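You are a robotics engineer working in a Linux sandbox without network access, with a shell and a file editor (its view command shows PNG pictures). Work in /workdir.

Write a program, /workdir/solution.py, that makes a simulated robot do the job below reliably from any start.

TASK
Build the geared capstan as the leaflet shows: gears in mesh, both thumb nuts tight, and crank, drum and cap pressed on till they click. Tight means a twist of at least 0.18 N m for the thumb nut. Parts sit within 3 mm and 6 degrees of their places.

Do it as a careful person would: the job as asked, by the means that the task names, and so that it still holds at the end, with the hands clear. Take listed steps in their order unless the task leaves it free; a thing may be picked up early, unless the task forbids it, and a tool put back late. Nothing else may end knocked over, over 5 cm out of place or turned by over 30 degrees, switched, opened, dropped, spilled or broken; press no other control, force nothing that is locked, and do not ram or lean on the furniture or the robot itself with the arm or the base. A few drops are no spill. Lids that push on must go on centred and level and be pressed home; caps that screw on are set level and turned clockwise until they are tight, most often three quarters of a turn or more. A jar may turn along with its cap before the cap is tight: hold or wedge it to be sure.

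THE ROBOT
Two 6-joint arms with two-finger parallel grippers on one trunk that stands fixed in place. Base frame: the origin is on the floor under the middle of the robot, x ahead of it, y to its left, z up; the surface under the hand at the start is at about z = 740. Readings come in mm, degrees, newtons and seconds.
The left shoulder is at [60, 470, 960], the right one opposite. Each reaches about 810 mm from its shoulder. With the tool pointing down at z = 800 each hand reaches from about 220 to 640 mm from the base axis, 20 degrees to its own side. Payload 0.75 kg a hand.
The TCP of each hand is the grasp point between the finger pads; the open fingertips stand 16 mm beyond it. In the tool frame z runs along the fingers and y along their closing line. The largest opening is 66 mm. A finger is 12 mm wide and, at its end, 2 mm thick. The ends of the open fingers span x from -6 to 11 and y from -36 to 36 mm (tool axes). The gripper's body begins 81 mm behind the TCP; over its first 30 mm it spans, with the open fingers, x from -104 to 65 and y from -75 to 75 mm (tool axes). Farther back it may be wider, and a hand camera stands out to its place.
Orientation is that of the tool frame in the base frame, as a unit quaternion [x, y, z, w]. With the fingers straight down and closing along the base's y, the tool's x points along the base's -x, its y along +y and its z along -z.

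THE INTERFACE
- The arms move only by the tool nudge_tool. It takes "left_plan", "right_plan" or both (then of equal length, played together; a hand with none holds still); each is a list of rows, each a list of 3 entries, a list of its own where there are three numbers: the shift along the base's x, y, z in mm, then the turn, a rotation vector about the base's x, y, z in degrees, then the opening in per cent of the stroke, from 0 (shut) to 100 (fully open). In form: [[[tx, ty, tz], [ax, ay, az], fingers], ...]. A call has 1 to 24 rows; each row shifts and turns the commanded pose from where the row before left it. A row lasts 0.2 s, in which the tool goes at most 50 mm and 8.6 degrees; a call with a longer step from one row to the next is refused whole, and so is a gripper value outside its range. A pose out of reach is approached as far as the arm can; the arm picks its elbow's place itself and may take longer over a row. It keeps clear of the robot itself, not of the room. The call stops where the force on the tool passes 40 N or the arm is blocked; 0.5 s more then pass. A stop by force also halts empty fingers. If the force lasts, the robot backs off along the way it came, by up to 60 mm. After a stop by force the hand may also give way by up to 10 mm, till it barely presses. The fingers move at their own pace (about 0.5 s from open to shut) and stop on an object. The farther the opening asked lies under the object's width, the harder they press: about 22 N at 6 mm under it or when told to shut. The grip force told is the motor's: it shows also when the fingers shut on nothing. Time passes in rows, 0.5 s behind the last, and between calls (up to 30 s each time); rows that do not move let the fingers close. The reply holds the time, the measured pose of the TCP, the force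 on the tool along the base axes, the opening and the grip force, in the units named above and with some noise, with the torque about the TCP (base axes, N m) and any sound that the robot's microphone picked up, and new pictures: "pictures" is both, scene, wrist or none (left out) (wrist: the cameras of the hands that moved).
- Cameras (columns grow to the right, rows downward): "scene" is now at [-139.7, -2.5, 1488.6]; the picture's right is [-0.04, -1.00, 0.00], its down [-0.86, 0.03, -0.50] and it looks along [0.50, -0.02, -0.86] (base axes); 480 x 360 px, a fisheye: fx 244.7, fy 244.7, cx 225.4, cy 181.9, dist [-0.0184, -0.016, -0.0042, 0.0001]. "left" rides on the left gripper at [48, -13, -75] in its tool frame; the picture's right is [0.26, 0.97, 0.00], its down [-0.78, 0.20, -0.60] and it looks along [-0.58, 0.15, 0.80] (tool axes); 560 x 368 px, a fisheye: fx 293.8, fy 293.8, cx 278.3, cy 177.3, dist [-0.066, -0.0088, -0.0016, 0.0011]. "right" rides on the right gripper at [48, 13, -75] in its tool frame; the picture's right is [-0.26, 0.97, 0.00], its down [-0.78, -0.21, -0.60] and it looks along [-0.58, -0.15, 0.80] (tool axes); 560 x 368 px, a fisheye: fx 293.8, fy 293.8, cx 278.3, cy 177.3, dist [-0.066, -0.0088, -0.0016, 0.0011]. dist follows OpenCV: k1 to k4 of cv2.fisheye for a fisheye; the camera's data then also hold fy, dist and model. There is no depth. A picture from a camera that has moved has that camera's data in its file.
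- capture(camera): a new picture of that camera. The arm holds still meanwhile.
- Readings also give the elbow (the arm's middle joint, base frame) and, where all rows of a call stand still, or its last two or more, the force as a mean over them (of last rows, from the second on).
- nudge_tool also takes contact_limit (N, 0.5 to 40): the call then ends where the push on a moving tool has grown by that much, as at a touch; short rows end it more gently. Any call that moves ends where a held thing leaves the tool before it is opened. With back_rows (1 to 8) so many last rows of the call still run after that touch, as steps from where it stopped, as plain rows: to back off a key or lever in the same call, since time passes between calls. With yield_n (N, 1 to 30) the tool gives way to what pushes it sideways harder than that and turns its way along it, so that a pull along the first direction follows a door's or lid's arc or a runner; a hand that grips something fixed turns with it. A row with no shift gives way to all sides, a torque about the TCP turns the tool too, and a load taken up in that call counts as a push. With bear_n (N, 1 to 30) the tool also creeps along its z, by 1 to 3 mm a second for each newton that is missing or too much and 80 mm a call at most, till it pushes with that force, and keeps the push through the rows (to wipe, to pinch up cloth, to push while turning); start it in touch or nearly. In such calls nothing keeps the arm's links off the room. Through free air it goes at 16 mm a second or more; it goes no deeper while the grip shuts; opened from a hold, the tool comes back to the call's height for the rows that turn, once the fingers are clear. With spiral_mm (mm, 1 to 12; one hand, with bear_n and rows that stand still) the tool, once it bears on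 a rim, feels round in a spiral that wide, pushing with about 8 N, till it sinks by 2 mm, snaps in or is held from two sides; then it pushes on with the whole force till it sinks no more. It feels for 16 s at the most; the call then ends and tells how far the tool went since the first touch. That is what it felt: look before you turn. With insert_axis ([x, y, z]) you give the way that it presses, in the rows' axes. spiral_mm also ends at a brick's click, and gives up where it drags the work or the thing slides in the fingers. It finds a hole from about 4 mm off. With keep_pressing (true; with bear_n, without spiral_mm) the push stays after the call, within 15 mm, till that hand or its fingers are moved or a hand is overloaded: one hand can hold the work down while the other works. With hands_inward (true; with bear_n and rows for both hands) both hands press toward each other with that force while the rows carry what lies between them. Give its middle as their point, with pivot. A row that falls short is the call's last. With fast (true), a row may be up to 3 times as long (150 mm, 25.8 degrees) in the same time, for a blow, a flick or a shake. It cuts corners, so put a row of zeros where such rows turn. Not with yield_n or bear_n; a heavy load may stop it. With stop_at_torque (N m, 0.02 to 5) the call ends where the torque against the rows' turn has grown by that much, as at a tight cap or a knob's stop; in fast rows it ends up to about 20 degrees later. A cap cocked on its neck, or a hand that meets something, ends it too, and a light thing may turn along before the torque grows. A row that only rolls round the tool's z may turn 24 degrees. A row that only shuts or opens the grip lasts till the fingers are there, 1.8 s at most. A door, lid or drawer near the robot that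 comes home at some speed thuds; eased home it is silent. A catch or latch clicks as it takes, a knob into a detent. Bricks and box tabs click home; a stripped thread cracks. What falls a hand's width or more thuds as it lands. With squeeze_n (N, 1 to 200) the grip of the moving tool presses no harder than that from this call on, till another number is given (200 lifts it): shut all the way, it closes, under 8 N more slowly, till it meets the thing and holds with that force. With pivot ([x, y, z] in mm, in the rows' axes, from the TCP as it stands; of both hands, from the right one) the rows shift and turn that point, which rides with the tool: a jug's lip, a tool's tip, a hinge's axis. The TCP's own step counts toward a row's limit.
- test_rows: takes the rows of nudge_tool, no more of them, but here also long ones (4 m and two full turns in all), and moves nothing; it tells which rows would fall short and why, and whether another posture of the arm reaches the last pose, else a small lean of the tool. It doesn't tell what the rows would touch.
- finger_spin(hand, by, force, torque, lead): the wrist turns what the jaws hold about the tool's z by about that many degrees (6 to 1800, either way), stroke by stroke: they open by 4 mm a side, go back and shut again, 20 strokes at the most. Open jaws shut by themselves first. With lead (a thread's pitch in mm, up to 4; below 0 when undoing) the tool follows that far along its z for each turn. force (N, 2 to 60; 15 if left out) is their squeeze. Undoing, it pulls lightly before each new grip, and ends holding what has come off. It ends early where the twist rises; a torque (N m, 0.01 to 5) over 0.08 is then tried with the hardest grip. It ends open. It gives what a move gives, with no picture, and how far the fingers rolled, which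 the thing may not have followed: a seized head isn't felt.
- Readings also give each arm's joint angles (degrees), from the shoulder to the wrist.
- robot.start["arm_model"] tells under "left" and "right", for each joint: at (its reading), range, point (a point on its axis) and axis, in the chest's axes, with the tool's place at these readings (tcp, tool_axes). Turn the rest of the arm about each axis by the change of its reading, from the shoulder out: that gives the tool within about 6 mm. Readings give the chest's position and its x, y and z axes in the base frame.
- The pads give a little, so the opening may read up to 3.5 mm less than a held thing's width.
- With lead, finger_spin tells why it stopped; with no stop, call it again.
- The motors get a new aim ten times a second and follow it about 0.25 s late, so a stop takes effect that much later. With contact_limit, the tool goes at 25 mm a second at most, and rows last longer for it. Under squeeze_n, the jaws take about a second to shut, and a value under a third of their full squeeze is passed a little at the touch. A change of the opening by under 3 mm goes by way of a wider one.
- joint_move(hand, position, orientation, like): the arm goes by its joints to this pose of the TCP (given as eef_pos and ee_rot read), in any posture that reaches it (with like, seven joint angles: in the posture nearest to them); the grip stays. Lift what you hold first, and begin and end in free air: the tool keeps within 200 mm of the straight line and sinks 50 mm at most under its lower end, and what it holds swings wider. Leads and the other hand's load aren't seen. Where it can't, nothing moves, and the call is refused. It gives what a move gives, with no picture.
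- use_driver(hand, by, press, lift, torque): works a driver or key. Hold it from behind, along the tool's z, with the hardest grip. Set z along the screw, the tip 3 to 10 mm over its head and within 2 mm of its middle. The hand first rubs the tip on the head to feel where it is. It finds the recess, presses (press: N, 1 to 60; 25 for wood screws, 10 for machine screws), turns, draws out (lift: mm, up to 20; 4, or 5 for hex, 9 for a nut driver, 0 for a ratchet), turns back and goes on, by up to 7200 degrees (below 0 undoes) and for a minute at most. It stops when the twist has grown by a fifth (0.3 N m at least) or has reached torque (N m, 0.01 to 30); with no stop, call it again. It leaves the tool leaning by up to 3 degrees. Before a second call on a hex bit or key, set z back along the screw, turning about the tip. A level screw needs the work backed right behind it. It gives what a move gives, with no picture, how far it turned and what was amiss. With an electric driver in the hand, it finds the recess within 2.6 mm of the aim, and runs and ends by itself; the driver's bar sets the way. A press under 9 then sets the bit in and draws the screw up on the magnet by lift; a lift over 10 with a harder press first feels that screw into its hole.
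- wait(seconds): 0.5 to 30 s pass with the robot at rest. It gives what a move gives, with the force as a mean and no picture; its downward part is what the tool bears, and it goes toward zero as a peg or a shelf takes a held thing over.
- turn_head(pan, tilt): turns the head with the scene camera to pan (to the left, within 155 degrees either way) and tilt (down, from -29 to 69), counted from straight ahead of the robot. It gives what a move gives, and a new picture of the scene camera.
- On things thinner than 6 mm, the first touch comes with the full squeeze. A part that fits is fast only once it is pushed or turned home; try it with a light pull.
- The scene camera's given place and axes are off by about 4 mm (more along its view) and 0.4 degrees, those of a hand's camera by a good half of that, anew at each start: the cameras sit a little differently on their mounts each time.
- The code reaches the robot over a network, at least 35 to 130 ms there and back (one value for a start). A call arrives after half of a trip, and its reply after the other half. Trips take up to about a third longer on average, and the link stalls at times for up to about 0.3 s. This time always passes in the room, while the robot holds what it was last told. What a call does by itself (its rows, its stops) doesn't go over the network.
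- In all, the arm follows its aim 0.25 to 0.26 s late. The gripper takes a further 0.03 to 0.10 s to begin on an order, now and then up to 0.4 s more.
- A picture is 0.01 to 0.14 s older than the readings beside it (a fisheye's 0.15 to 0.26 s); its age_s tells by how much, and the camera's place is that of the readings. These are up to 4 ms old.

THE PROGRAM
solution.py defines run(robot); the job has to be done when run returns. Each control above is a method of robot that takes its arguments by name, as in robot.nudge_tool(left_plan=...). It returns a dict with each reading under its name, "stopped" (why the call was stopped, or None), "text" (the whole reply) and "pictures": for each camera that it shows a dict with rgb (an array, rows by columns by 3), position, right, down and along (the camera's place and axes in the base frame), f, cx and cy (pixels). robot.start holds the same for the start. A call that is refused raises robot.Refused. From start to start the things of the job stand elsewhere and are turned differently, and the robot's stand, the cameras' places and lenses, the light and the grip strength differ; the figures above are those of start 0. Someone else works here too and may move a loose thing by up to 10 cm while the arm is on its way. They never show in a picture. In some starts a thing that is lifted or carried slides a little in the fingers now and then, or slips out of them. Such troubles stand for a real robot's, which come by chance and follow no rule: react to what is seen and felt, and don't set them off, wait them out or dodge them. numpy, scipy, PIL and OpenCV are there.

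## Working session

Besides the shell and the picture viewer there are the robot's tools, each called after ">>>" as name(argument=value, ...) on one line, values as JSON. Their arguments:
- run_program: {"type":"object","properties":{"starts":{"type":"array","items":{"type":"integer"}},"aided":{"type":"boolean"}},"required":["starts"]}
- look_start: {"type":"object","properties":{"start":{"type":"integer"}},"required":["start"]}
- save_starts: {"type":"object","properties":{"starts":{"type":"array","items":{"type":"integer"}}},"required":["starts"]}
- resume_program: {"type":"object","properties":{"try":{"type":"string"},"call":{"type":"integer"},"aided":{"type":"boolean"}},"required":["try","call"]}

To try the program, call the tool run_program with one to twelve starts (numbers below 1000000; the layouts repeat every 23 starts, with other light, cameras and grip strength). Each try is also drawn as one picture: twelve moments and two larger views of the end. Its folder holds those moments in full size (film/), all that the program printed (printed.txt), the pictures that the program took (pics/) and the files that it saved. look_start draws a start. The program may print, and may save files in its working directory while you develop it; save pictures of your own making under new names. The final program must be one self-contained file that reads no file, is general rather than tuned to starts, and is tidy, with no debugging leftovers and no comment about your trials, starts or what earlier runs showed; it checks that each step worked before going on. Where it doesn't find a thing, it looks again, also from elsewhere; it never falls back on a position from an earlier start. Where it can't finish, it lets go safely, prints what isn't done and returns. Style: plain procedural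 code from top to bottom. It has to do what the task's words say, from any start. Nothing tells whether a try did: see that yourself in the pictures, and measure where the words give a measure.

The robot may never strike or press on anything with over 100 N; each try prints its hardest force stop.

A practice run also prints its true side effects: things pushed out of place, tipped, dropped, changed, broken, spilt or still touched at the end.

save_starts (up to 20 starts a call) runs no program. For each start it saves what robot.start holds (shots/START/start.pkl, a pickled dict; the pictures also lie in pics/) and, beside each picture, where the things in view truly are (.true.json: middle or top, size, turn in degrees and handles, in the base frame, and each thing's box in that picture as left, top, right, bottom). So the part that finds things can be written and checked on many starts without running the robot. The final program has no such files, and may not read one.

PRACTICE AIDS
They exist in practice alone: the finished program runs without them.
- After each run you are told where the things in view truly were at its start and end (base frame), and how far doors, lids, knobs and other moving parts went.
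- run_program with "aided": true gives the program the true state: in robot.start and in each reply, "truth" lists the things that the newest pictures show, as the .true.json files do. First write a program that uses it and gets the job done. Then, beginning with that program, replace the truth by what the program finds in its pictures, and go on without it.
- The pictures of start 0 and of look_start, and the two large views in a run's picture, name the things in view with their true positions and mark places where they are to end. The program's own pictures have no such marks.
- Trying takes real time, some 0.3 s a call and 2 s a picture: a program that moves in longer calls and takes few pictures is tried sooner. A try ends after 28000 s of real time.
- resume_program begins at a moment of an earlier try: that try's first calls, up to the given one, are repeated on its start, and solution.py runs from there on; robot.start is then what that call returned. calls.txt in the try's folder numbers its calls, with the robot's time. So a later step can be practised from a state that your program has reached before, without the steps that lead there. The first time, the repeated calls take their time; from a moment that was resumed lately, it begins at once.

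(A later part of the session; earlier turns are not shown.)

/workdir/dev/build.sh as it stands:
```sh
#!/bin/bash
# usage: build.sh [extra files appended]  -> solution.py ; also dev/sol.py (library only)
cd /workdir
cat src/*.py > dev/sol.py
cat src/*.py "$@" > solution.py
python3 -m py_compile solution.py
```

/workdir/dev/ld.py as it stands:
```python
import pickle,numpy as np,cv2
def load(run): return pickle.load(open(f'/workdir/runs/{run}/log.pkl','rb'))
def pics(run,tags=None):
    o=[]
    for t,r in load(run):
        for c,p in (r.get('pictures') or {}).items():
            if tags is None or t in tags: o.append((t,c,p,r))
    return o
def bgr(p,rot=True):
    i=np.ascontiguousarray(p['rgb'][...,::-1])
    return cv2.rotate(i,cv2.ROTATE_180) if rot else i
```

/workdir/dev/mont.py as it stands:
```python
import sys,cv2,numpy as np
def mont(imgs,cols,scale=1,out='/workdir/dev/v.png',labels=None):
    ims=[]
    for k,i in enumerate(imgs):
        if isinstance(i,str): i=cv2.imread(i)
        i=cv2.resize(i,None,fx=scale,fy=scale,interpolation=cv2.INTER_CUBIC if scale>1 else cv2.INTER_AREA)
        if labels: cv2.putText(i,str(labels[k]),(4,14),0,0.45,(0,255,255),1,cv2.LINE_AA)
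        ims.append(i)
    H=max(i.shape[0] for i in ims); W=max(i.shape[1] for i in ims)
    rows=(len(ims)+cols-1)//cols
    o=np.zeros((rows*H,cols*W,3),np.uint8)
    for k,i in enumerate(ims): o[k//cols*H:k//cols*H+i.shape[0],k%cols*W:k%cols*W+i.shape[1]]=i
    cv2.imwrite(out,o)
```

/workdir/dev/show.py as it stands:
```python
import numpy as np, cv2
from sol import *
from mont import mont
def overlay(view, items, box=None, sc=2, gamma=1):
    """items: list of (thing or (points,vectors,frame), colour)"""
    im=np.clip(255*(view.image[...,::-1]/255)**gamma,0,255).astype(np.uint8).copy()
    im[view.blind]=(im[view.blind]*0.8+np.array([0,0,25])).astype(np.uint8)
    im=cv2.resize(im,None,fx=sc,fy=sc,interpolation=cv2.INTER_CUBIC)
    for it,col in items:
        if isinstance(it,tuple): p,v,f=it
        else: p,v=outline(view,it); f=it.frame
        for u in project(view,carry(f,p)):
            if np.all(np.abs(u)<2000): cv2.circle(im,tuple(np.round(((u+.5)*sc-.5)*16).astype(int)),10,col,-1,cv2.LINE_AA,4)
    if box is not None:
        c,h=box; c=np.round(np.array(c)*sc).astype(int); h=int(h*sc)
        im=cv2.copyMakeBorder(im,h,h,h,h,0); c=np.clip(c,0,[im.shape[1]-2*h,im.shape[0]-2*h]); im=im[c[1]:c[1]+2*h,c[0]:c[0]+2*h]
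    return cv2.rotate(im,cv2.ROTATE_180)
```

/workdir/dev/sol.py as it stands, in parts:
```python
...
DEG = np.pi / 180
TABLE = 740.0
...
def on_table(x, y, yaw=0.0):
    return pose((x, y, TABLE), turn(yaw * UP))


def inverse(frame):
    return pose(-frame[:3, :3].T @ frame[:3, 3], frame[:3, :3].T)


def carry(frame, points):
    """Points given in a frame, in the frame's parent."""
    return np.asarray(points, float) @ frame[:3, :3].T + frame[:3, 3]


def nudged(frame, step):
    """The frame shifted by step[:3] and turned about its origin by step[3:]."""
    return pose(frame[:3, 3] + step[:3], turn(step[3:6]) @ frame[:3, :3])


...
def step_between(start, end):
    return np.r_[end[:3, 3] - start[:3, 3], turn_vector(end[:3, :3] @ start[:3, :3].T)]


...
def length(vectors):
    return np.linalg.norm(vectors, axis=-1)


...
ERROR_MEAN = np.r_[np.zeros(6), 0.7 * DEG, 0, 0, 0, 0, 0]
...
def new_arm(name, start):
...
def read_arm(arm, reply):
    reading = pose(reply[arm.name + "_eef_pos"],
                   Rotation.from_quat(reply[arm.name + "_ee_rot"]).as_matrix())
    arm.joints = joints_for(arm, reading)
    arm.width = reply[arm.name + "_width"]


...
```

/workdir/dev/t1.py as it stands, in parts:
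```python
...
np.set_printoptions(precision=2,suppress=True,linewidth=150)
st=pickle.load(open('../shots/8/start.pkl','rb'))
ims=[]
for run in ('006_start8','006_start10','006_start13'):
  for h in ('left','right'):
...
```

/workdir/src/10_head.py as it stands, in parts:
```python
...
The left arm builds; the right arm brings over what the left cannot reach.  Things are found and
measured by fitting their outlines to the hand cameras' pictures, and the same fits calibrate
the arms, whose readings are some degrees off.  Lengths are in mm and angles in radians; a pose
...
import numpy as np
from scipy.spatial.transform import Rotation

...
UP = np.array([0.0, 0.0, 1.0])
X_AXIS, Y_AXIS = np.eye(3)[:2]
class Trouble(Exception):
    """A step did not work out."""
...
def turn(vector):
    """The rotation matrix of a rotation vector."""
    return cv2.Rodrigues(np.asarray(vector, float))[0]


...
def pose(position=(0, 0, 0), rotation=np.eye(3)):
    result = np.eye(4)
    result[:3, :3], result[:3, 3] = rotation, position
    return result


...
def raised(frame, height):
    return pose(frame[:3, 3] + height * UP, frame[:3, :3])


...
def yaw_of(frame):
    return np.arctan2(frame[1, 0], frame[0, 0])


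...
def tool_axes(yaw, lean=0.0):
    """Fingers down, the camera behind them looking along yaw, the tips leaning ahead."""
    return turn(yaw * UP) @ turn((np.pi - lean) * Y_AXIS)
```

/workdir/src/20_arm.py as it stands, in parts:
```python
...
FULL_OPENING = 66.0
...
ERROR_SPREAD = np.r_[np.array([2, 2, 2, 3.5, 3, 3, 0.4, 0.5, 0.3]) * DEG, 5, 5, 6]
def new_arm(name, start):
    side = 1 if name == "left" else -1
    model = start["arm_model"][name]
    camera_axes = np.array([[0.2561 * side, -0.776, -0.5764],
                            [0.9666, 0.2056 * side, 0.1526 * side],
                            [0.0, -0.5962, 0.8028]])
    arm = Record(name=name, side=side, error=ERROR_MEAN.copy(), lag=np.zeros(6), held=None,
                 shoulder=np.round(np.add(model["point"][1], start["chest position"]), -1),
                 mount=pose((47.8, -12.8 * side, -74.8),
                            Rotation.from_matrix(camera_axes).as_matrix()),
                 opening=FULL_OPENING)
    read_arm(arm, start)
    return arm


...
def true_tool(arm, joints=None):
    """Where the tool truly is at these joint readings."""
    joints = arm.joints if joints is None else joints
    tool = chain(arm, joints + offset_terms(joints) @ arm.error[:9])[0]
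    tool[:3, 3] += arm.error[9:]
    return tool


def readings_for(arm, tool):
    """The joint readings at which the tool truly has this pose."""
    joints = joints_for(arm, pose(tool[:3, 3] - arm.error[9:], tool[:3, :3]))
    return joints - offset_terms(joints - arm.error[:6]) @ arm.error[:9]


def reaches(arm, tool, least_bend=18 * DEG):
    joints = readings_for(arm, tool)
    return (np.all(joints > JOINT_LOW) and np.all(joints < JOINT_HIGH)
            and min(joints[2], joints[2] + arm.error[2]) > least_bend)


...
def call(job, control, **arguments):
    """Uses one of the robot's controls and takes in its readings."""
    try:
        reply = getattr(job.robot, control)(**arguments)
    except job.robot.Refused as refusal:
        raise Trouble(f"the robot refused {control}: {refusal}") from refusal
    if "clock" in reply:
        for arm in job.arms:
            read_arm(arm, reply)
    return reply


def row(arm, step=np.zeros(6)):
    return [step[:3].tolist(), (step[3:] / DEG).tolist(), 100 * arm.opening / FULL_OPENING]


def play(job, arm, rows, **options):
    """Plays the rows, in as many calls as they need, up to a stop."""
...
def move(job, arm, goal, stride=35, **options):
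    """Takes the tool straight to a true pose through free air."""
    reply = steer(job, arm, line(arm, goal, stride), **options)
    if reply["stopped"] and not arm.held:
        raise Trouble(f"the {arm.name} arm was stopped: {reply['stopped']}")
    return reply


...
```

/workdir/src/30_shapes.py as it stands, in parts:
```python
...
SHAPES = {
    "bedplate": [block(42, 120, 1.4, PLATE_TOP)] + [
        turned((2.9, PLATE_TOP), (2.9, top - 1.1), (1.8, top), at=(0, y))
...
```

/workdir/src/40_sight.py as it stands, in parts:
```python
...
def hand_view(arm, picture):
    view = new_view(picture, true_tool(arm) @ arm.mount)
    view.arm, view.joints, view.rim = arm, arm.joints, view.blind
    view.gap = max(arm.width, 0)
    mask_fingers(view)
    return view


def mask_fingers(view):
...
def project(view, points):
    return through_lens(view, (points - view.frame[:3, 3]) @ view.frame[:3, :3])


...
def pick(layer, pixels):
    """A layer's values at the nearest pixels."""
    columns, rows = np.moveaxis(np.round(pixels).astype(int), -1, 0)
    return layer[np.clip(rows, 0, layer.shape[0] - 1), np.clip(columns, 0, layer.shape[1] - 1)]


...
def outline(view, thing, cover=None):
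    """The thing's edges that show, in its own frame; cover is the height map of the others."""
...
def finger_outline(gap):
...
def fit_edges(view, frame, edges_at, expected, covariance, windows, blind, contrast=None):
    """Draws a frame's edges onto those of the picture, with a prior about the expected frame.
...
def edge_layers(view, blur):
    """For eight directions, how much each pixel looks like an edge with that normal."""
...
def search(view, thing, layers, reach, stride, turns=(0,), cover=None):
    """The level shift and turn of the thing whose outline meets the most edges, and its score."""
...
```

```bash
cd /workdir; cat > dev/t2.py <<'E'
from show import *; from ld import *
import time,pickle,json
np.set_printoptions(precision=2,suppress=True,linewidth=150)
st=pickle.load(open('../shots/8/start.pkl','rb'))
def mountfit(v):
    arm=v.arm; e=finger_outline(v.gap); f0=inverse(arm.mount); keep=v.frame; v.frame=np.eye(4)
    f=fit_edges(v,f0,lambda f:e,f0,np.diag(np.r_[[3.]*3,[.25*DEG]*3]**2),(14,8,4,2),v.rim,np.ones(3)/1.7); v.frame=keep
    return inverse(f.frame)
def cam_cov(v,origin,shift,rot):
    A=np.eye(6); A[:3,3:]=np.cross(np.eye(3),origin-v.frame[:3,3]).T
    return A@np.diag(np.r_[[shift]*3,[rot]*3]**2)@A.T
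rng=np.random.default_rng(0)
ims=[];C=np.array([1,0,-.4])
for run in ('006_start8','006_start10','006_start13'):
    arm=new_arm('left',st); P=pics(run,['plate'])
    read_arm(arm,P[0][3]); arm.mount=mountfit(hand_view(arm,P[0][2]))
    ok=np.zeros(3);n=0;tt=np.zeros(3)
    for t,c,p,r in P:
        read_arm(arm,r); arm.error=ERROR_MEAN.copy(); v=hand_view(arm,p); pl=Record(name='bedplate',frame=on_table(445,100))
        ed=lambda f:outline(v,Record(name='bedplate',frame=f))
        ref=fit_edges(v,pl.frame,ed,pl.frame,cam_cov(v,pl.frame[:3,3],12,4*DEG),(30,20,12,6,3,2),v.blind,C)
        rel=inverse(v.frame)@ref.frame
        print('%.2f %d|'%(ref.found,ref.extent),end=' ')
        if len(ims)<6 and n%9==0: ims.append(overlay(v,[(Record(name='bedplate',frame=ref.frame),(0,0,255))],sc=1))
        if ref.found<.6: continue
        for k in range(3):
            n+=1
            f=nudged(v.frame,rng.normal(size=6)*np.r_[[10]*3,[3.5*DEG]*3]); f0=f@rel
            for m in range(3):
                t0=time.time(); s=f0
                if m==2: s=search(v,Record(name='bedplate',frame=f0),edge_layers(v,3),60,4,np.arange(-12,13,3)*DEG)[1]
                g=fit_edges(v,s,ed,f0,cam_cov(v,f0[:3,3],12,4*DEG),(30,20,12,6,3,2) if m!=1 else (60,40,30,20,12,6,3,2),v.blind,C)
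                ok[m]+=length(step_between(g.frame,ref.frame)[:3])<1.5; tt[m]+=time.time()-t0
    print('\n',ok,n,tt/n)
mont(ims,3)
E
cd dev; python3 t2.py
```

```text
0.76 940| 0.77 1034| 0.69 1121| 0.77 868| 0.77 1038| 0.70 799| 0.67 1304| 0.75 955| 0.86 616| 0.75 680| 0.80 713| 0.80 845| 0.82 744| 0.81 794| 0.87 723| 0.76 956| 0.75 1020| 0.75 1077| 0.76 1070| 0.76 1022| 0.75 1004| 0.77 1214| 0.76 1104| 0.75 1128| 
 [47. 56. 68.] 72 [0.05 0.09 0.23]
0.76 871| 0.76 989| 0.77 906| 0.73 951| 0.78 1019| 0.68 822| 0.57 1199| 0.71 1089| 0.88 541| 0.68 694| 0.84 719| 0.42 792| 0.89 633| 0.87 818| 0.92 676| 0.75 874| 0.76 908| 0.76 931| 0.75 933| 0.76 904| 0.75 904| 0.78 949| 0.77 940| 0.76 937| 
 [46. 49. 62.] 66 [0.05 0.08 0.22]
0.78 954| 0.76 1110| 0.69 1130| 0.77 960| 0.85 1013| 0.65 860| 0.74 1345| 0.76 1131| 0.92 550| 0.75 716| 0.85 729| 0.81 825| 0.87 701| 0.88 874| 0.92 680| 0.76 980| 0.74 1063| 0.74 1126| 0.72 1102| 0.73 1074| 0.73 1028| 0.75 1148| 0.72 1107| 0.73 1152| 
 [54. 58. 68.] 72 [0.05 0.09 0.22]
```

View /workdir/dev/v.png

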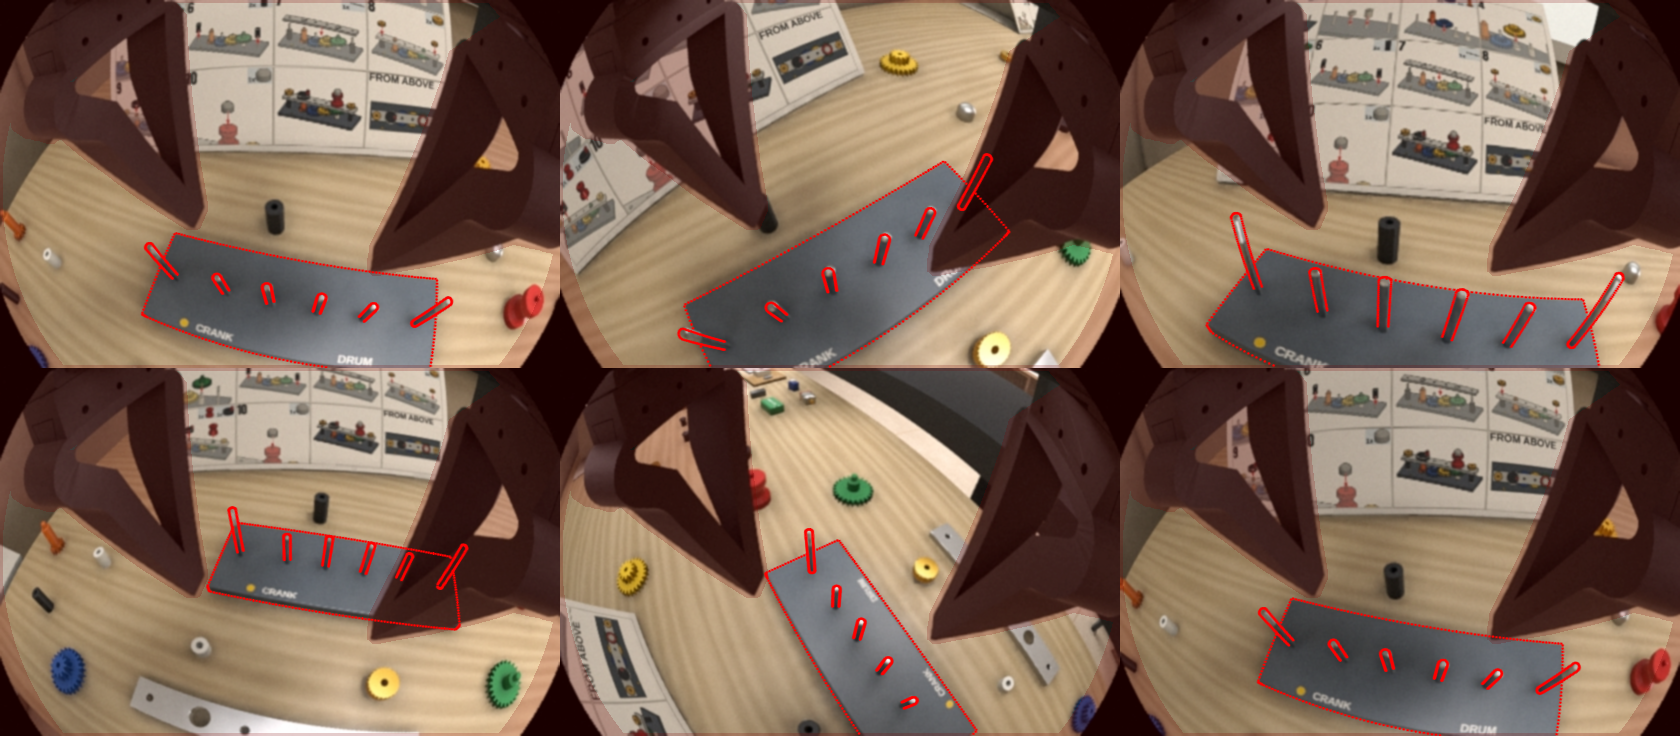

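```bash
cd /workdir; sed -i 's/^from scipy.spatial.transform import Rotation/from scipy.optimize import least_squares\nfrom scipy.spatial import cKDTree\nfrom scipy.spatial.transform import Rotation/' src/10_head.py
cat > src/50_calibrate.py <<'E'


# ---------------------------------------------------------------- calibration

PLATE_CONTRAST = np.array([1, 0, -0.4])
# Views of the plate: the hand's yaw, lean ahead and lean aside, and the camera's height.
PLATE_VIEWS = [(0, 0, 0, 270), (45, 10, 12, 230), (0, 25, 0, 190), (-45, 10, -12, 230),
               (-70, 0, 0, 200), (-20, 0, 0, 190), (30, 0, 0, 190)]


def look(job, arm):
    reply = play(job, arm, [row(arm)], pictures="wrist")
    return hand_view(arm, reply["pictures"][arm.name])


def spread(shift, rotation):
    return np.diag(np.r_[np.broadcast_to(shift, 3), np.broadcast_to(rotation, 3) * DEG] ** 2)


def camera_doubt(view, frame, shift, rotation):
    """The covariance that doubt about the camera's pose gives to a frame in its picture."""
    lever = np.eye(6)
    lever[:3, 3:] = np.cross(np.eye(3), frame[:3, 3] - view.frame[:3, 3]).T
    return lever @ spread(shift, rotation) @ lever.T


def fit_thing(view, thing, covariance, windows, cover=None, expected=None, contrast=None):
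    return fit_edges(view, thing.frame,
                     lambda frame: outline(view, Record(name=thing.name, frame=frame), cover),
                     thing.frame if expected is None else expected,
                     covariance, windows, view.blind, contrast)


def calibrate_mount(view):
    """Finds where the camera sits on its hand, from the open fingers in its picture."""
    arm, edges = view.arm, finger_outline(view.gap)
    tool = true_tool(arm, view.joints)
    fit = fit_edges(view, tool, lambda _: edges, tool, spread(3, 0.3), (14, 8, 4, 2), view.rim,
                    np.full(3, 0.6))
    if fit.found > 0.8:
        arm.mounts.append(step_between(arm.mount_as_built, inverse(fit.frame) @ view.frame))
        arm.mount = nudged(arm.mount_as_built, np.median(arm.mounts, axis=0))
        view.frame = tool @ arm.mount
        mask_fingers(view)


def fit_plate_from_afar(view, plate):
    """Fits the plate to a picture whose camera may be far from where it is thought to be."""
    doubt = camera_doubt(view, plate.frame, 12, 4)
    layers, fits = edge_layers(view, 3), []
    for rise in (0, 18, -18):
        guess = Record(name=plate.name, frame=raised(plate.frame, rise))
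        guess.frame = search(view, guess, layers, 64, 4, np.arange(-12, 13, 3) * DEG)[1]
        guess.frame = fit_thing(view, guess, doubt, (30, 20, 12, 6, 3), expected=plate.frame,
                                contrast=PLATE_CONTRAST).frame
        fits.append(fit_thing(view, guess, doubt, (2, 1.5), expected=plate.frame))
        if fits[-1].found > 0.8:
            break
    return max(fits, key=lambda fit: fit.found)


def solve_errors(job, sightings, first_guess):
    """Sets the arms' errors and the plate's place so that all sightings agree."""
    def misses(unknowns):
        job.plate.frame = on_table(*unknowns[:3])
        rows = [(unknowns[:3] - first_guess) / [6, 6, 1.5 * DEG]]
        for arm, error in zip(job.arms, unknowns[3:].reshape(2, -1)):
            arm.error = error
            rows.append((error - ERROR_MEAN) / ERROR_SPREAD)
        for view, seen, weights in sightings:
            plate = true_tool(view.arm, view.joints) @ view.arm.mount @ seen
            miss = weights @ step_between(job.plate.frame, plate)
            rows.append(miss / (1 + miss @ miss / 20) ** 0.4)
        return np.concatenate(rows)

    start = np.r_[job.plate.frame[:2, 3], yaw_of(job.plate.frame),
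                  np.ravel([arm.error for arm in job.arms])]
    misses(least_squares(misses, start, x_scale=np.r_[6, 6, DEG, ERROR_SPREAD, ERROR_SPREAD],
                         ftol=1e-4).x)


def viewpoint(arm, target, yaw, ahead, aside, height):
    """A tool pose that shows the target just below the fingertips, leaning as far as need be."""
    bearing = np.arctan2(*(target - arm.shoulder)[1::-1])
    for lean in np.arange(ahead, 60 * DEG, 4 * DEG):
        axes = turn(bearing * UP) @ turn(aside * X_AXIS - lean * Y_AXIS) @ tool_axes(yaw)
        sight = axes @ [-0.33, 0.08 * arm.side, 0.94]
        tool = pose(target + sight * height / sight[2] - axes @ arm.mount[:3, 3], axes)
        if sight[2] < -0.4 and reaches(arm, tool, 35 * DEG):
            return tool
    return None


def calibrate(job):
    """Works out each arm's errors from pictures of the plate taken in different postures."""
    sightings, first_guess = [], np.r_[job.plate.frame[:2, 3], yaw_of(job.plate.frame)]
    for arm in job.arms:
        count = 0
        for yaw, ahead, aside, height in PLATE_VIEWS + PLATE_VIEWS[::-1]:
            goal = viewpoint(arm, job.plate.frame[:3, 3], arm.side * yaw * DEG, ahead * DEG,
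                             arm.side * aside * DEG, height + 30 * (count == 0))
            if goal is None or count == len(PLATE_VIEWS):
                continue
            travel(job, arm, goal)
            view = look(job, arm)
            calibrate_mount(view)
            fit = fit_plate_from_afar(view, job.plate)
            job.note("cal", arm.name, yaw, ahead, aside, "found", fit.found, fit.extent, "miss", step_between(job.plate.frame, fit.frame) / np.r_[1, 1, 1, DEG, DEG, DEG])
            if fit.found > 0.6 and fit.extent > 250:
                doubt = (np.linalg.inv(fit.evidence + np.linalg.inv(spread(30, 10))) * 2
                         + camera_doubt(view, fit.frame, 0.4, 0.12))
                sightings.append((view, inverse(view.frame) @ fit.frame,
                                  np.linalg.cholesky(np.linalg.inv(doubt)).T))
                solve_errors(job, sightings, first_guess)
                count += 1
        if count < 3:
            raise Trouble(f"the {arm.name} hand's camera does not find the bedplate")
        park(job, arm)
E
python3 - <<'E'
import re
p='/workdir/src/20_arm.py'; s=open(p).read()
s=s.replace('''                 mount=pose((47.8, -12.8 * side, -74.8),
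                            Rotation.from_matrix(camera_axes).as_matrix()),
                 opening=FULL_OPENING)
''','''                 mount=pose((47.8, -12.8 * side, -74.8),
                            Rotation.from_matrix(camera_axes).as_matrix()),
                 mounts=[], opening=FULL_OPENING)
    arm.mount_as_built = arm.mount
''')
s=s.replace('''    if "clock" in reply:
        for arm in job.arms:
            read_arm(arm, reply)
''','''    if "clock" in reply:
        for arm in job.arms:
            read_arm(arm, reply)
    job.log(control, arguments, reply)
''')
open(p,'w').write(s)
E
cat > dev/x_common.py <<'E'


# ======== dev only
import pickle, time, copy
np.set_printoptions(precision=2, suppress=True, linewidth=170)
def dev_job(robot):
    job = Record(robot=robot, arms=[new_arm(n, robot.start) for n in ("left", "right")], tag='', LOG=[], truth={}, n=0)
    def note(*a): print('[%d]' % job.n, *[round(x, 2) if isinstance(x, float) else x for x in a])
    def log(control, arguments, reply):
        job.n += 1
        job.LOG.append((job.tag, dict(reply, control=control, arguments=arguments, n=job.n, arms=[dict(error=a.error.copy(), mount=a.mount.copy(), lag=a.lag.copy()) for a in job.arms])))
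    job.note, job.log = note, log
    return job
def truths(reply):
    return [t for t in reply.get('truth') or []]
def dump(job, **extra):
    pickle.dump(job.LOG, open('log.pkl', 'wb'))
    pickle.dump(dict(arms=[dict(vars(a), held=None) for a in job.arms], plate=job.plate.frame, **extra), open('end.pkl', 'wb'))
E
cat > dev/x_survey.py <<'E'
def travel(job, arm, goal):
    move(job, arm, goal)
def park(job, arm):
    move(job, arm, pose((260, 440 * arm.side, 1040), tool_axes(0)))
def run(robot):
    job = dev_job(robot)
    for arm in job.arms:
        arm.lag = readings_for(arm, raised(true_tool(arm), 8)) - arm.joints
        park(job, arm)
    job.tag = 'scene'
    r = play(job, job.arms[0], [row(job.arms[0])], pictures='scene')
    T = {t['name']: t for t in truths(robot.start) + truths(r)}
    c = T['capstan bedplate']['centre']
    job.plate = Record(name='bedplate', frame=on_table(c[0] + 3, c[1] - 3))
    try:
        job.tag = 'cal'
        calibrate(job)
        for arm in job.arms:
            print(arm.name, arm.error[:9] / DEG, arm.error[9:], np.median(arm.mounts, 0)[:3], len(arm.mounts))
        print('plate', job.plate.frame[:2, 3] - c[:2], yaw_of(job.plate.frame) / DEG)
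        job.tag = 'survey'
        for arm, spots in zip(job.arms, ([(330, 520), (520, 520), (520, 340), (330, 340), (330, 160), (500, 160)],
                                         [(330, -330), (520, -330), (520, -160), (330, -160), (330, 0), (450, -20)])):
            for x, y in spots:
                goal = pose((x, y, 935), tool_axes(0))
                if not reaches(arm, goal): print('no reach', x, y); continue
                move(job, arm, goal); look(job, arm)
            park(job, arm)
    finally:
        dump(job, T=T, start=truths(robot.start))
E
cat > dev/cover.py <<'E'
from show import *; from ld import *
st=pickle.load(open('../shots/8/start.pkl','rb'))
X,Y=np.meshgrid(np.arange(200,740,4),np.arange(600,-380,-4)); P=np.stack([X,Y,0*X+745.],-1)
def cov(poses):
    n=np.zeros(X.shape)
    for h,x,y,z,yaw,lean in poses:
        arm=new_arm(h,st); g=pose((x,y,z),tool_axes(yaw*DEG,lean*DEG))
        if not reaches(arm,g): print('no',h,x,y)
        arm.joints=readings_for(arm,g); v=hand_view(arm,st['pictures'][h])
        b=cv2.dilate(v.blind.astype(np.uint8),np.ones((15,15)))
        d=length(P-v.frame[:3,3]); n+=(pick(b,project(v,P))==0)&(d<400)
    return n
A=[('left',x,y,935,0,0) for x,y in [(330, 520), (520, 520), (520, 340), (330, 340), (330, 160), (500, 160)]]+[('right',x,y,935,0,0) for x,y in [(330, -330), (520, -330), (520, -160), (330, -160), (330, 0), (450, -20)]]
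B=[('left',x,y,945,0,0) for x in (250,480) for y in (500,320,140)]+[('right',x,y,945,0,0) for x,y in [(250,-220),(250,-40),(480,-220),(420,-40)]]
C=[('left',x,y,945,0,0) for x,y in [(250,480),(250,240),(480,120),(380,360),(500,520),(500,300)]]+[('right',x,y,945,0,0) for x,y in [(250,-240),(250,0),(380,-120),(500,-260),(430,-40)]]
mont([cv2.applyColorMap((np.minimum(cov(p),4)*60).astype(np.uint8),cv2.COLORMAP_INFERNO).transpose(1,0,2)[::-1].copy() for p in (A,B,C)],3,2)
E
dev/build.sh dev/x_common.py dev/x_survey.py; cd dev; python3 cover.py
```

```text
no right 450 -20
```

View /workdir/dev/v.png

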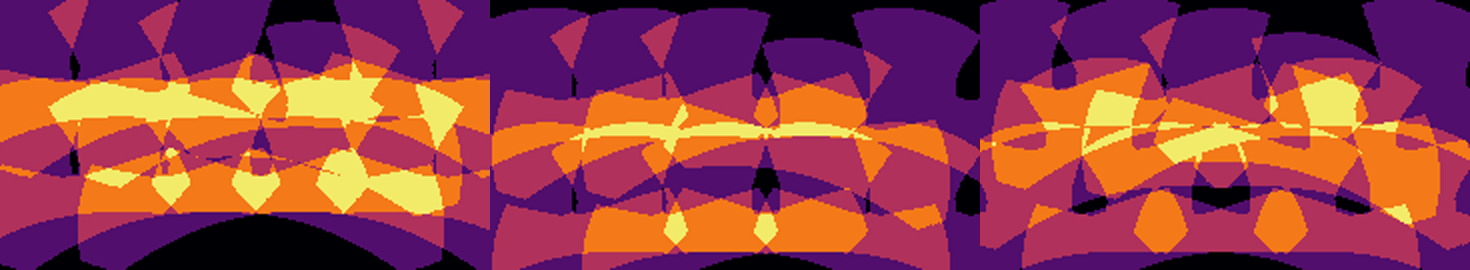

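```bash
cd /workdir; cat > dev/x_survey.py <<'E'
def travel(job, arm, goal):
    move(job, arm, goal)
def park(job, arm):
    move(job, arm, pose((260, 440 * arm.side, 1040), tool_axes(0)))
def in_sight(view, frame, spots):
    moved = Record(**{**vars(view), "frame": frame})
    return ~pick(view.wide, project(moved, spots)) & (length(spots - frame[:3, 3]) < 400)
def run(robot):
    job = dev_job(robot)
    for arm in job.arms:
        arm.lag = readings_for(arm, raised(true_tool(arm), 8)) - arm.joints
        park(job, arm)
    job.tag = 'scene'
    r = play(job, job.arms[0], [row(job.arms[0])], pictures='scene')
    T = {t['name']: t for t in truths(robot.start) + truths(r)}
    c = T['capstan bedplate']['centre']
    job.plate = Record(name='bedplate', frame=on_table(c[0] + 3, c[1] - 3))
    views = []
    global look
    look0 = look
    def look(job, arm):
        views.append(look0(job, arm)); return views[-1]
    try:
        job.tag = 'cal'
        calibrate(job)
        for arm in job.arms:
            print(arm.name, arm.error[:9] / DEG, arm.error[9:], np.median(arm.mounts, 0)[:3], len(arm.mounts))
        print('plate', job.plate.frame[:2, 3] - c[:2], yaw_of(job.plate.frame) / DEG)
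        job.tag = 'survey'
        spots = np.array([(x, y, TABLE + 5) for x in range(220, 740, 15) for y in range(-370, 620, 15)])
        spots = spots[(spots[:, 0] < 640) | (np.abs(spots[:, 1] - 140) > 170)]
        need = np.ones(len(spots))
        for v in views:
            v.wide = cv2.dilate(v.blind.astype(np.uint8), np.ones((19, 19))) > 0
            need[in_sight(v, true_tool(v.arm, v.joints) @ v.arm.mount, spots)] *= 0.1
        opts = []
        for arm in job.arms:
            v = [v for v in views if v.arm is arm][-1]
            for x, y, yaw in product(range(250, 560, 70), range(-400, 620, 70), (-90, -45, 0, 45, 90)):
                g = pose((x, y, 935), tool_axes(yaw * DEG))
                if reaches(arm, g, 30 * DEG) and length(g[:2, 3] - arm.shoulder[:2]) > 230 and y * arm.side > -60:
                    opts.append((arm, g, in_sight(v, g @ arm.mount, spots)))
        last = None
        for k in range(10):
            arm, g, s = max(opts, key=lambda o: need @ o[2])
            if last is not None and last is not arm: park(job, last)
            last = arm
            move(job, arm, g); look(job, arm); need[s] *= 0.1
            print(arm.name, g[:2, 3], round(yaw_of(g) / DEG), (need == 1).sum(), end='; ')
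    finally:
        dump(job, T=T, start=truths(robot.start))
E
dev/build.sh dev/x_common.py dev/x_survey.py
```

```text
(no output)
```

>>> run_program(starts=[0,6], aided=true)

```text
start 0: the program ran to its end; ended at 121 s after 61 calls; force stops 0; side effects: none; picture: runs/009_start0/film.png
truly, at the start (base frame, mm): drive pinion middle [499.0, 296.0, 766.0], turned 101.0 degrees; double gear middle [560.0, 74.0, 750.0], turned -122.0 degrees; double gear middle [338.0, -184.0, 750.0], turned -10.0 degrees; output gear middle [654.0, -129.0, 755.0], turned -44.0 degrees; short spacer middle [427.0, 482.0, 745.0], turned 41.0 degrees; long spacer middle [592.0, 168.0, 751.0], turned -11.0 degrees; bridge pillar middle [531.0, 165.0, 757.0], turned 109.0 degrees; bridge pillar middle [420.0, 258.0, 757.0], turned 25.0 degrees; bridge bar middle [290.0, 131.0, 744.0], turned -64.0 degrees; thumb nut middle [501.0, -101.0, 747.0], turned 5.0 degrees; thumb nut middle [390.0, -53.0, 747.0], turned 23.0 degrees; hand crank middle [557.0, -9.0, 754.0], turned 88.0 degrees; capstan drum middle [427.0, -213.0, 763.0], turned -134.0 degrees; drum cap middle [281.0, -68.0, 748.0], turned -72.0 degrees; capstan bedplate middle [445.0, 100.0, 775.0], turned -90.0 degrees; capstan leaflet middle [724.0, 166.0, 873.0], turned -87.0 degrees
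truly, at the end (base frame, mm): drive pinion middle [499.0, 296.0, 766.0], turned 101.0 degrees; double gear middle [560.0, 74.0, 750.0], turned -122.0 degrees; double gear middle [338.0, -184.0, 750.0], turned -10.0 degrees; output gear middle [654.0, -129.0, 755.0], turned -44.0 degrees; short spacer middle [427.0, 482.0, 745.0], turned 41.0 degrees; long spacer middle [592.0, 168.0, 751.0], turned -11.0 degrees; bridge pillar middle [531.0, 165.0, 757.0], turned 109.0 degrees; bridge pillar middle [420.0, 258.0, 757.0], turned 25.0 degrees; bridge bar middle [290.0, 131.0, 744.0], turned -64.0 degrees; thumb nut middle [501.0, -101.0, 747.0], turned 5.0 degrees; thumb nut middle [390.0, -53.0, 747.0], turned 23.0 degrees; hand crank middle [557.0, -9.0, 754.0], turned 88.0 degrees; capstan drum middle [427.0, -213.0, 763.0], turned -134.0 degrees; drum cap middle [281.0, -68.0, 748.0], turned -72.0 degrees; steering servo middle [265.0, -450.0, 753.0], turned -82.0 degrees; launch motor middle [270.0, -361.0, 750.0], turned -96.0 degrees
[5] cal left 0 0 0 found 0.95 792.6 miss [-6.01  2.87 -3.87 -0.01  0.33 -1.24]
[7] cal left 45 10 12 found 0.96 861.1 miss [ 0.31 -0.59  0.    0.2   0.61  0.14]
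[9] cal left 0 25 0 found 0.87 1072.36 miss [-0.02 -0.72  2.37 -0.05  0.55 -0.  ]
[11] cal left -45 10 -12 found 0.94 803.8 miss [-0.34  3.13  0.67 -0.67 -0.94  0.17]
[13] cal left -70 0 0 found 0.95 896.46 miss [-0.1  -0.93 -0.62  0.04 -0.07  0.08]
[15] cal left -20 0 0 found 0.94 906.14 miss [-0.06 -0.77 -0.38  0.04 -0.36  0.08]
[17] cal left 30 0 0 found 0.88 1042.26 miss [-0.15 -0.3   0.1   0.15  0.23  0.1 ]
[20] cal right 0 0 0 found 0.94 815.23 miss [ 6.52 -2.55 -4.78 -1.17 -1.39 -0.84]
[22] cal right 45 10 12 found 0.95 846.57 miss [-0.93  0.32 -1.3  -0.11  0.86  0.13]
[24] cal right 0 25 0 found 0.92 1102.87 miss [-0.36  0.88  0.55  0.12 -0.11  0.13]
[26] cal right -45 10 -12 found 0.89 787.01 miss [ 0.31 -3.07 -0.25  0.23 -0.16  0.02]
[28] cal right -70 0 0 found 0.86 887.2 miss [-0.82 -1.2   0.08  0.38 -0.07 -0.03]
[30] cal right -20 0 0 found 0.83 1053.45 miss [ 0.03  1.81 -0.83  0.1  -0.07  0.08]
[32] cal right 30 0 0 found 0.92 1022.32 miss [-0.6   0.37  0.2  -0.14  0.23  0.15]
left [-0.29 -0.68  0.71  0.4   0.02 -1.38  0.35 -0.2  -0.01] [ 1.83 -0.92 -2.17] [-0.16  0.88  1.68] 7
right [-0.54 -0.57  0.16  1.7   0.59 -1.09  0.42 -0.13  0.05] [ 0.57 -1.27 -2.78] [0.87 0.79 1.17] 7
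plate [-0.47  0.16] -0.14719215304440703
left [530. 440.] -135 728; right [ 530. -190.] 135 407; left [460. 440.] -90 240; right [ 460. -190.] 90 112; left [460. 370.] -90 83; right [ 460. -330.] 90 49; left [460. 440.] -135 21; right [ 460. -120.] 90 3; right [ 460. -260.] 90 3; left [460. 510.] 90 2;

start 6: the program ran to its end; ended at 130 s after 63 calls; force stops 0; side effects: none; picture: runs/009_start6/film.png
truly, at the start (base frame, mm): drive pinion middle [565.0, 445.0, 766.0], turned -111.0 degrees; double gear middle [387.0, 557.0, 750.0], turned 18.0 degrees; double gear middle [674.0, 244.0, 750.0], turned 24.0 degrees; output gear middle [586.0, -147.0, 755.0], turned 128.0 degrees; short spacer middle [594.0, 564.0, 745.0], turned 12.0 degrees; long spacer middle [614.0, 383.0, 751.0], turned -173.0 degrees; bridge pillar middle [473.0, 307.0, 757.0], turned -90.0 degrees; bridge pillar middle [710.0, 331.0, 757.0], turned -18.0 degrees; bridge bar middle [413.0, 228.0, 744.0], turned 92.0 degrees; thumb nut middle [425.0, -202.0, 747.0], turned -110.0 degrees; thumb nut middle [589.0, -30.0, 747.0], turned 77.0 degrees; hand crank middle [647.0, 51.0, 754.0], turned 4.0 degrees; capstan drum middle [453.0, -29.0, 763.0], turned 129.0 degrees; drum cap middle [654.0, -54.0, 748.0], turned -131.0 degrees; capstan bedplate middle [545.0, 200.0, 775.0], turned -90.0 degrees; launch motor middle [370.0, -261.0, 750.0], turned -96.0 degrees
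truly, at the end (base frame, mm): drive pinion middle [565.0, 445.0, 766.0], turned -111.0 degrees; double gear middle [387.0, 557.0, 750.0], turned 18.0 degrees; double gear middle [674.0, 244.0, 750.0], turned 24.0 degrees; output gear middle [586.0, -147.0, 755.0], turned 128.0 degrees; long spacer middle [614.0, 383.0, 751.0], turned -173.0 degrees; bridge pillar middle [473.0, 307.0, 757.0], turned -90.0 degrees; bridge pillar middle [710.0, 331.0, 757.0], turned -18.0 degrees; bridge bar middle [413.0, 228.0, 744.0], turned 92.0 degrees; thumb nut middle [425.0, -202.0, 747.0], turned -110.0 degrees; thumb nut middle [589.0, -30.0, 747.0], turned 77.0 degrees; hand crank middle [647.0, 51.0, 754.0], turned 4.0 degrees; capstan drum middle [453.0, -29.0, 763.0], turned 129.0 degrees; drum cap middle [654.0, -54.0, 748.0], turned -131.0 degrees; launch motor middle [370.0, -261.0, 750.0], turned -96.0 degrees; launch battery middle [445.0, -270.0, 750.0], turned -86.0 degrees; steering servo middle [365.0, -350.0, 753.0], turned -82.0 degrees
[5] cal left 0 0 0 found 0.96 746.92 miss [-1.88 -2.96 -3.09 -1.11 -0.54  0.22]
[7] cal left 45 10 12 found 0.95 870.18 miss [-0.06 -1.22  0.29 -0.13  0.56 -0.04]
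[9] cal left 0 25 0 found 0.93 1014.36 miss [-0.15 -0.25  2.27 -0.08  0.5  -0.04]
[11] cal left -45 10 -12 found 0.91 885.22 miss [-0.33 -0.   -1.   -0.1  -0.39  0.11]
[13] cal left -70 0 0 found 0.92 877.54 miss [-0.21  1.68  0.07 -0.81 -0.17  0.04]
[15] cal left -20 0 0 found 0.9 1070.86 miss [-0.04 -0.43 -0.91  0.05 -0.35  0.03]
[17] cal left 30 0 0 found 0.93 1048.35 miss [-0.3  -0.12  0.37  0.01 -0.    0.1 ]
[20] cal right 0 0 0 found 0.92 712.37 miss [12.83  3.04 -5.9  -1.46 -3.1   0.52]
[22] cal right 45 10 12 found 0.94 767.43 miss [-1.35 -2.62 -2.55 -0.87  0.96 -0.3 ]
[24] cal right 0 25 0 found 0.87 957.93 miss [ 0.64  0.48 -0.2   0.07 -0.53  0.02]
[26] cal right -45 10 -12 found 0.92 737.79 miss [ 0.15  1.43  2.15 -0.1   0.27 -0.01]
[28] cal right -70 0 0 found 0.57 838.73 miss [-0.18  0.96  0.83  0.52 -3.91  0.06]
[30] cal right -20 0 0 found 0.91 922.55 miss [ 1.3   0.78 -1.07  0.41 -1.18  0.08]
[32] cal right 30 0 0 found 0.88 822.62 miss [-0.98 -1.45  0.25 -0.4   0.55 -0.29]
[34] cal right 30 0 0 found 0.91 828.7 miss [-0.98 -1.35  0.56 -0.21  0.17 -0.19]
left [-0.5  -0.75  0.61  0.82  1.53 -0.11  0.47 -0.25  0.02] [ 3.83  1.15 -2.71] [-2.37  3.11  0.8 ] 7
right [-0.67 -1.09 -0.69  2.84  1.99  0.34  0.62  0.03 -0.18] [ 0.42 -3.89 -7.29] [ 0.15 -1.55 -0.27] 8
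plate [-3.12  0.95] -0.16738704682085276
right [ 460. -120.] 90 757; left [460. 510.] -90 500; right [ 530. -190.] 135 299; left [250.  20.] 180 188; left [320. 580.] 90 120; right [ 250. -120.] 180 71; left [460. 510.] 90 37; right [ 530. -260.] 180 20; left [460. 370.] -90 10; right [ 320. -120.] 180 9;
```

```bash
cd /workdir/dev; cat > a.py <<'E'
from ld import *; from mont import mont
P=pics('009_start0',['scene'])+pics('009_start6',['scene'])
Q=pics('009_start6',['survey'])[:4]
mont([cv2.resize(bgr(p,False),None,fx=2,fy=2,interpolation=cv2.INTER_CUBIC)[:460,100:860] for t,c,p,r in P]+[cv2.resize(bgr(p),(700,460)) for t,c,p,r in Q],2,1)
E
python3 a.py
```

```text
(no output)
```

View /workdir/dev/v.png

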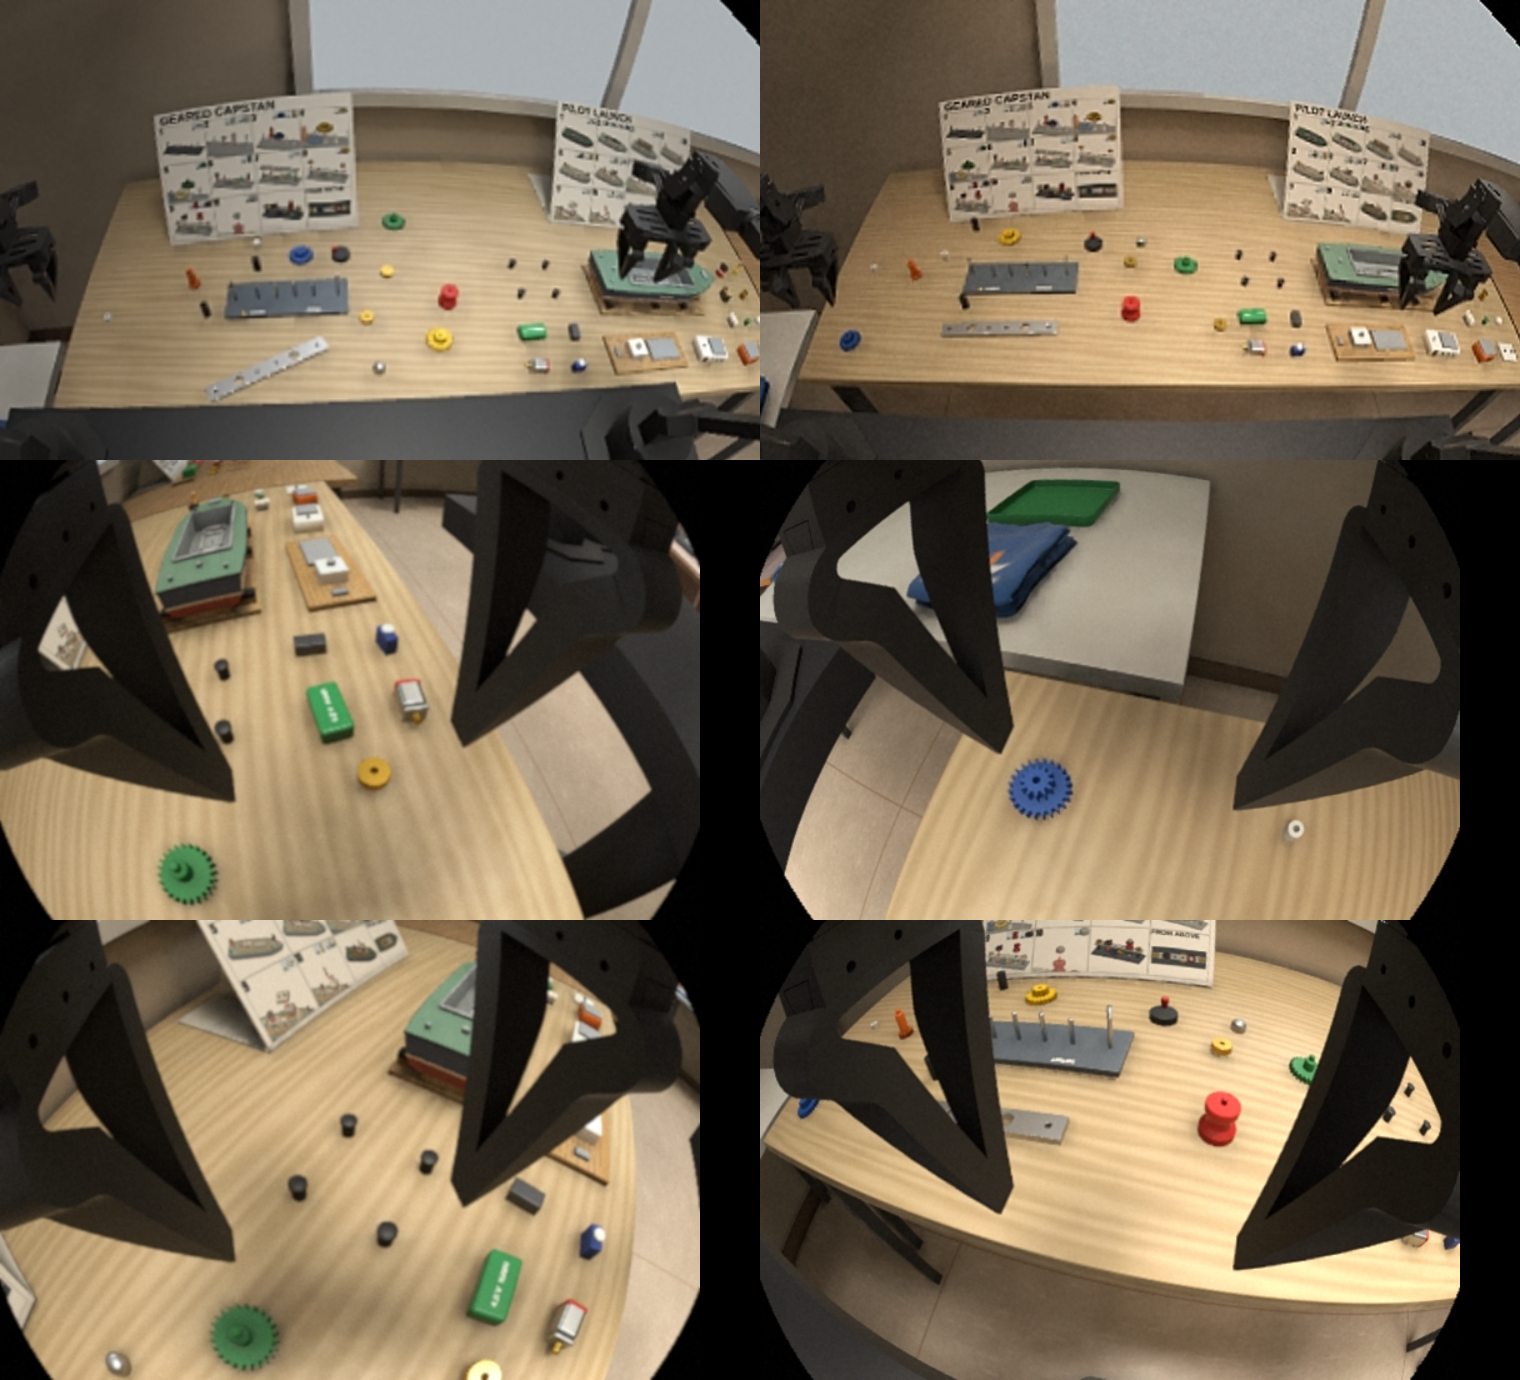

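```bash
cd /workdir; python3 - <<'E'
p='dev/x_common.py'; s=open(p).read()
s=s.replace("def note(*a): print('[%d]' % job.n, *[round(x, 2) if isinstance(x, float) else x for x in a])",
"out = open('notes.txt', 'w')\n    def note(*a): print('[%d]' % job.n, *[round(x, 2) if isinstance(x, float) else x for x in a], file=out, flush=True)")
open(p,'w').write(s)
E
cat > dev/x_close.py <<'E'
def travel(job, arm, goal):
    move(job, arm, goal)
def park(job, arm):
    move(job, arm, pose((260, 440 * arm.side, 1040), tool_axes(0)))
def run(robot):
    job = dev_job(robot)
    for arm in job.arms:
        arm.lag = readings_for(arm, raised(true_tool(arm), 8)) - arm.joints
        park(job, arm)
    job.tag = 'scene'
    r = play(job, job.arms[0], [row(job.arms[0])], pictures='scene')
    T = truths(r)
    c = [t for t in T if t['name'] == 'capstan bedplate'][0]['centre']
    job.plate = Record(name='bedplate', frame=on_table(c[0], c[1]))
    try:
        job.tag = 'cal'
        calibrate(job)
        L, R = job.arms
        job.tag = 'hand'
        move(job, R, pose((370, -130, 1010), tool_axes(75 * DEG, 50 * DEG)))
        for yaw in (0, -90, 90):
            move(job, L, pose((380, 100, 940), tool_axes(yaw * DEG))); look(job, R)
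        park(job, R); park(job, L)
        for arm in job.arms:
            for t in T:
                p = np.array([*t['centre'][:2], TABLE])
                if (p[1] > 0) != (arm.side > 0) or t['name'].split()[0] in ('launch', 'steering') or 'leaflet' in t['name'] or 'bedplate' in t['name'] or p[1] < -340: continue
                job.tag = t['name'] + ' %d %d %d' % (p[0], p[1], t['yaw'])
                top = t['foot_top_z'][1] - TABLE
                for yaw, ahead, h in ((0, 0, top + 105), (-40, 30, top + 75), (40, 30, top + 75)):
                    g = viewpoint(arm, p + UP * top / 2, yaw * DEG, ahead * DEG, 0, h - top / 2 + (45 if 'bar' in t['name'] else 0))
                    if g is None: continue
                    pts = carry(g, [[0, 36, 16], [0, -36, 16], [65, 75, -81], [65, -75, -81], [-104, 75, -81], [-104, -75, -81]])
                    g = raised(g, max(0, TABLE + 60 - pts[:, 2].min(), 0 if abs(g[0, 3] - c[0]) > 110 or abs(g[1, 3] - c[1]) > 180 else TABLE + 82 - pts[:, 2].min()))
                    if (pts[:, 0] - (pts[:, 2] - TABLE) * .45 > c[0] + 165)[np.abs(pts[:, 1] - c[1] - 40) < 270].any(): continue
                    if yaw == 0: move(job, arm, raised(g, 60))
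                    move(job, arm, g); look(job, arm)
                move(job, arm, raised(true_tool(arm), 70))
            park(job, arm)
    finally:
        dump(job, T=T)
E
dev/build.sh dev/x_common.py dev/x_close.py
```

```text
(no output)
```

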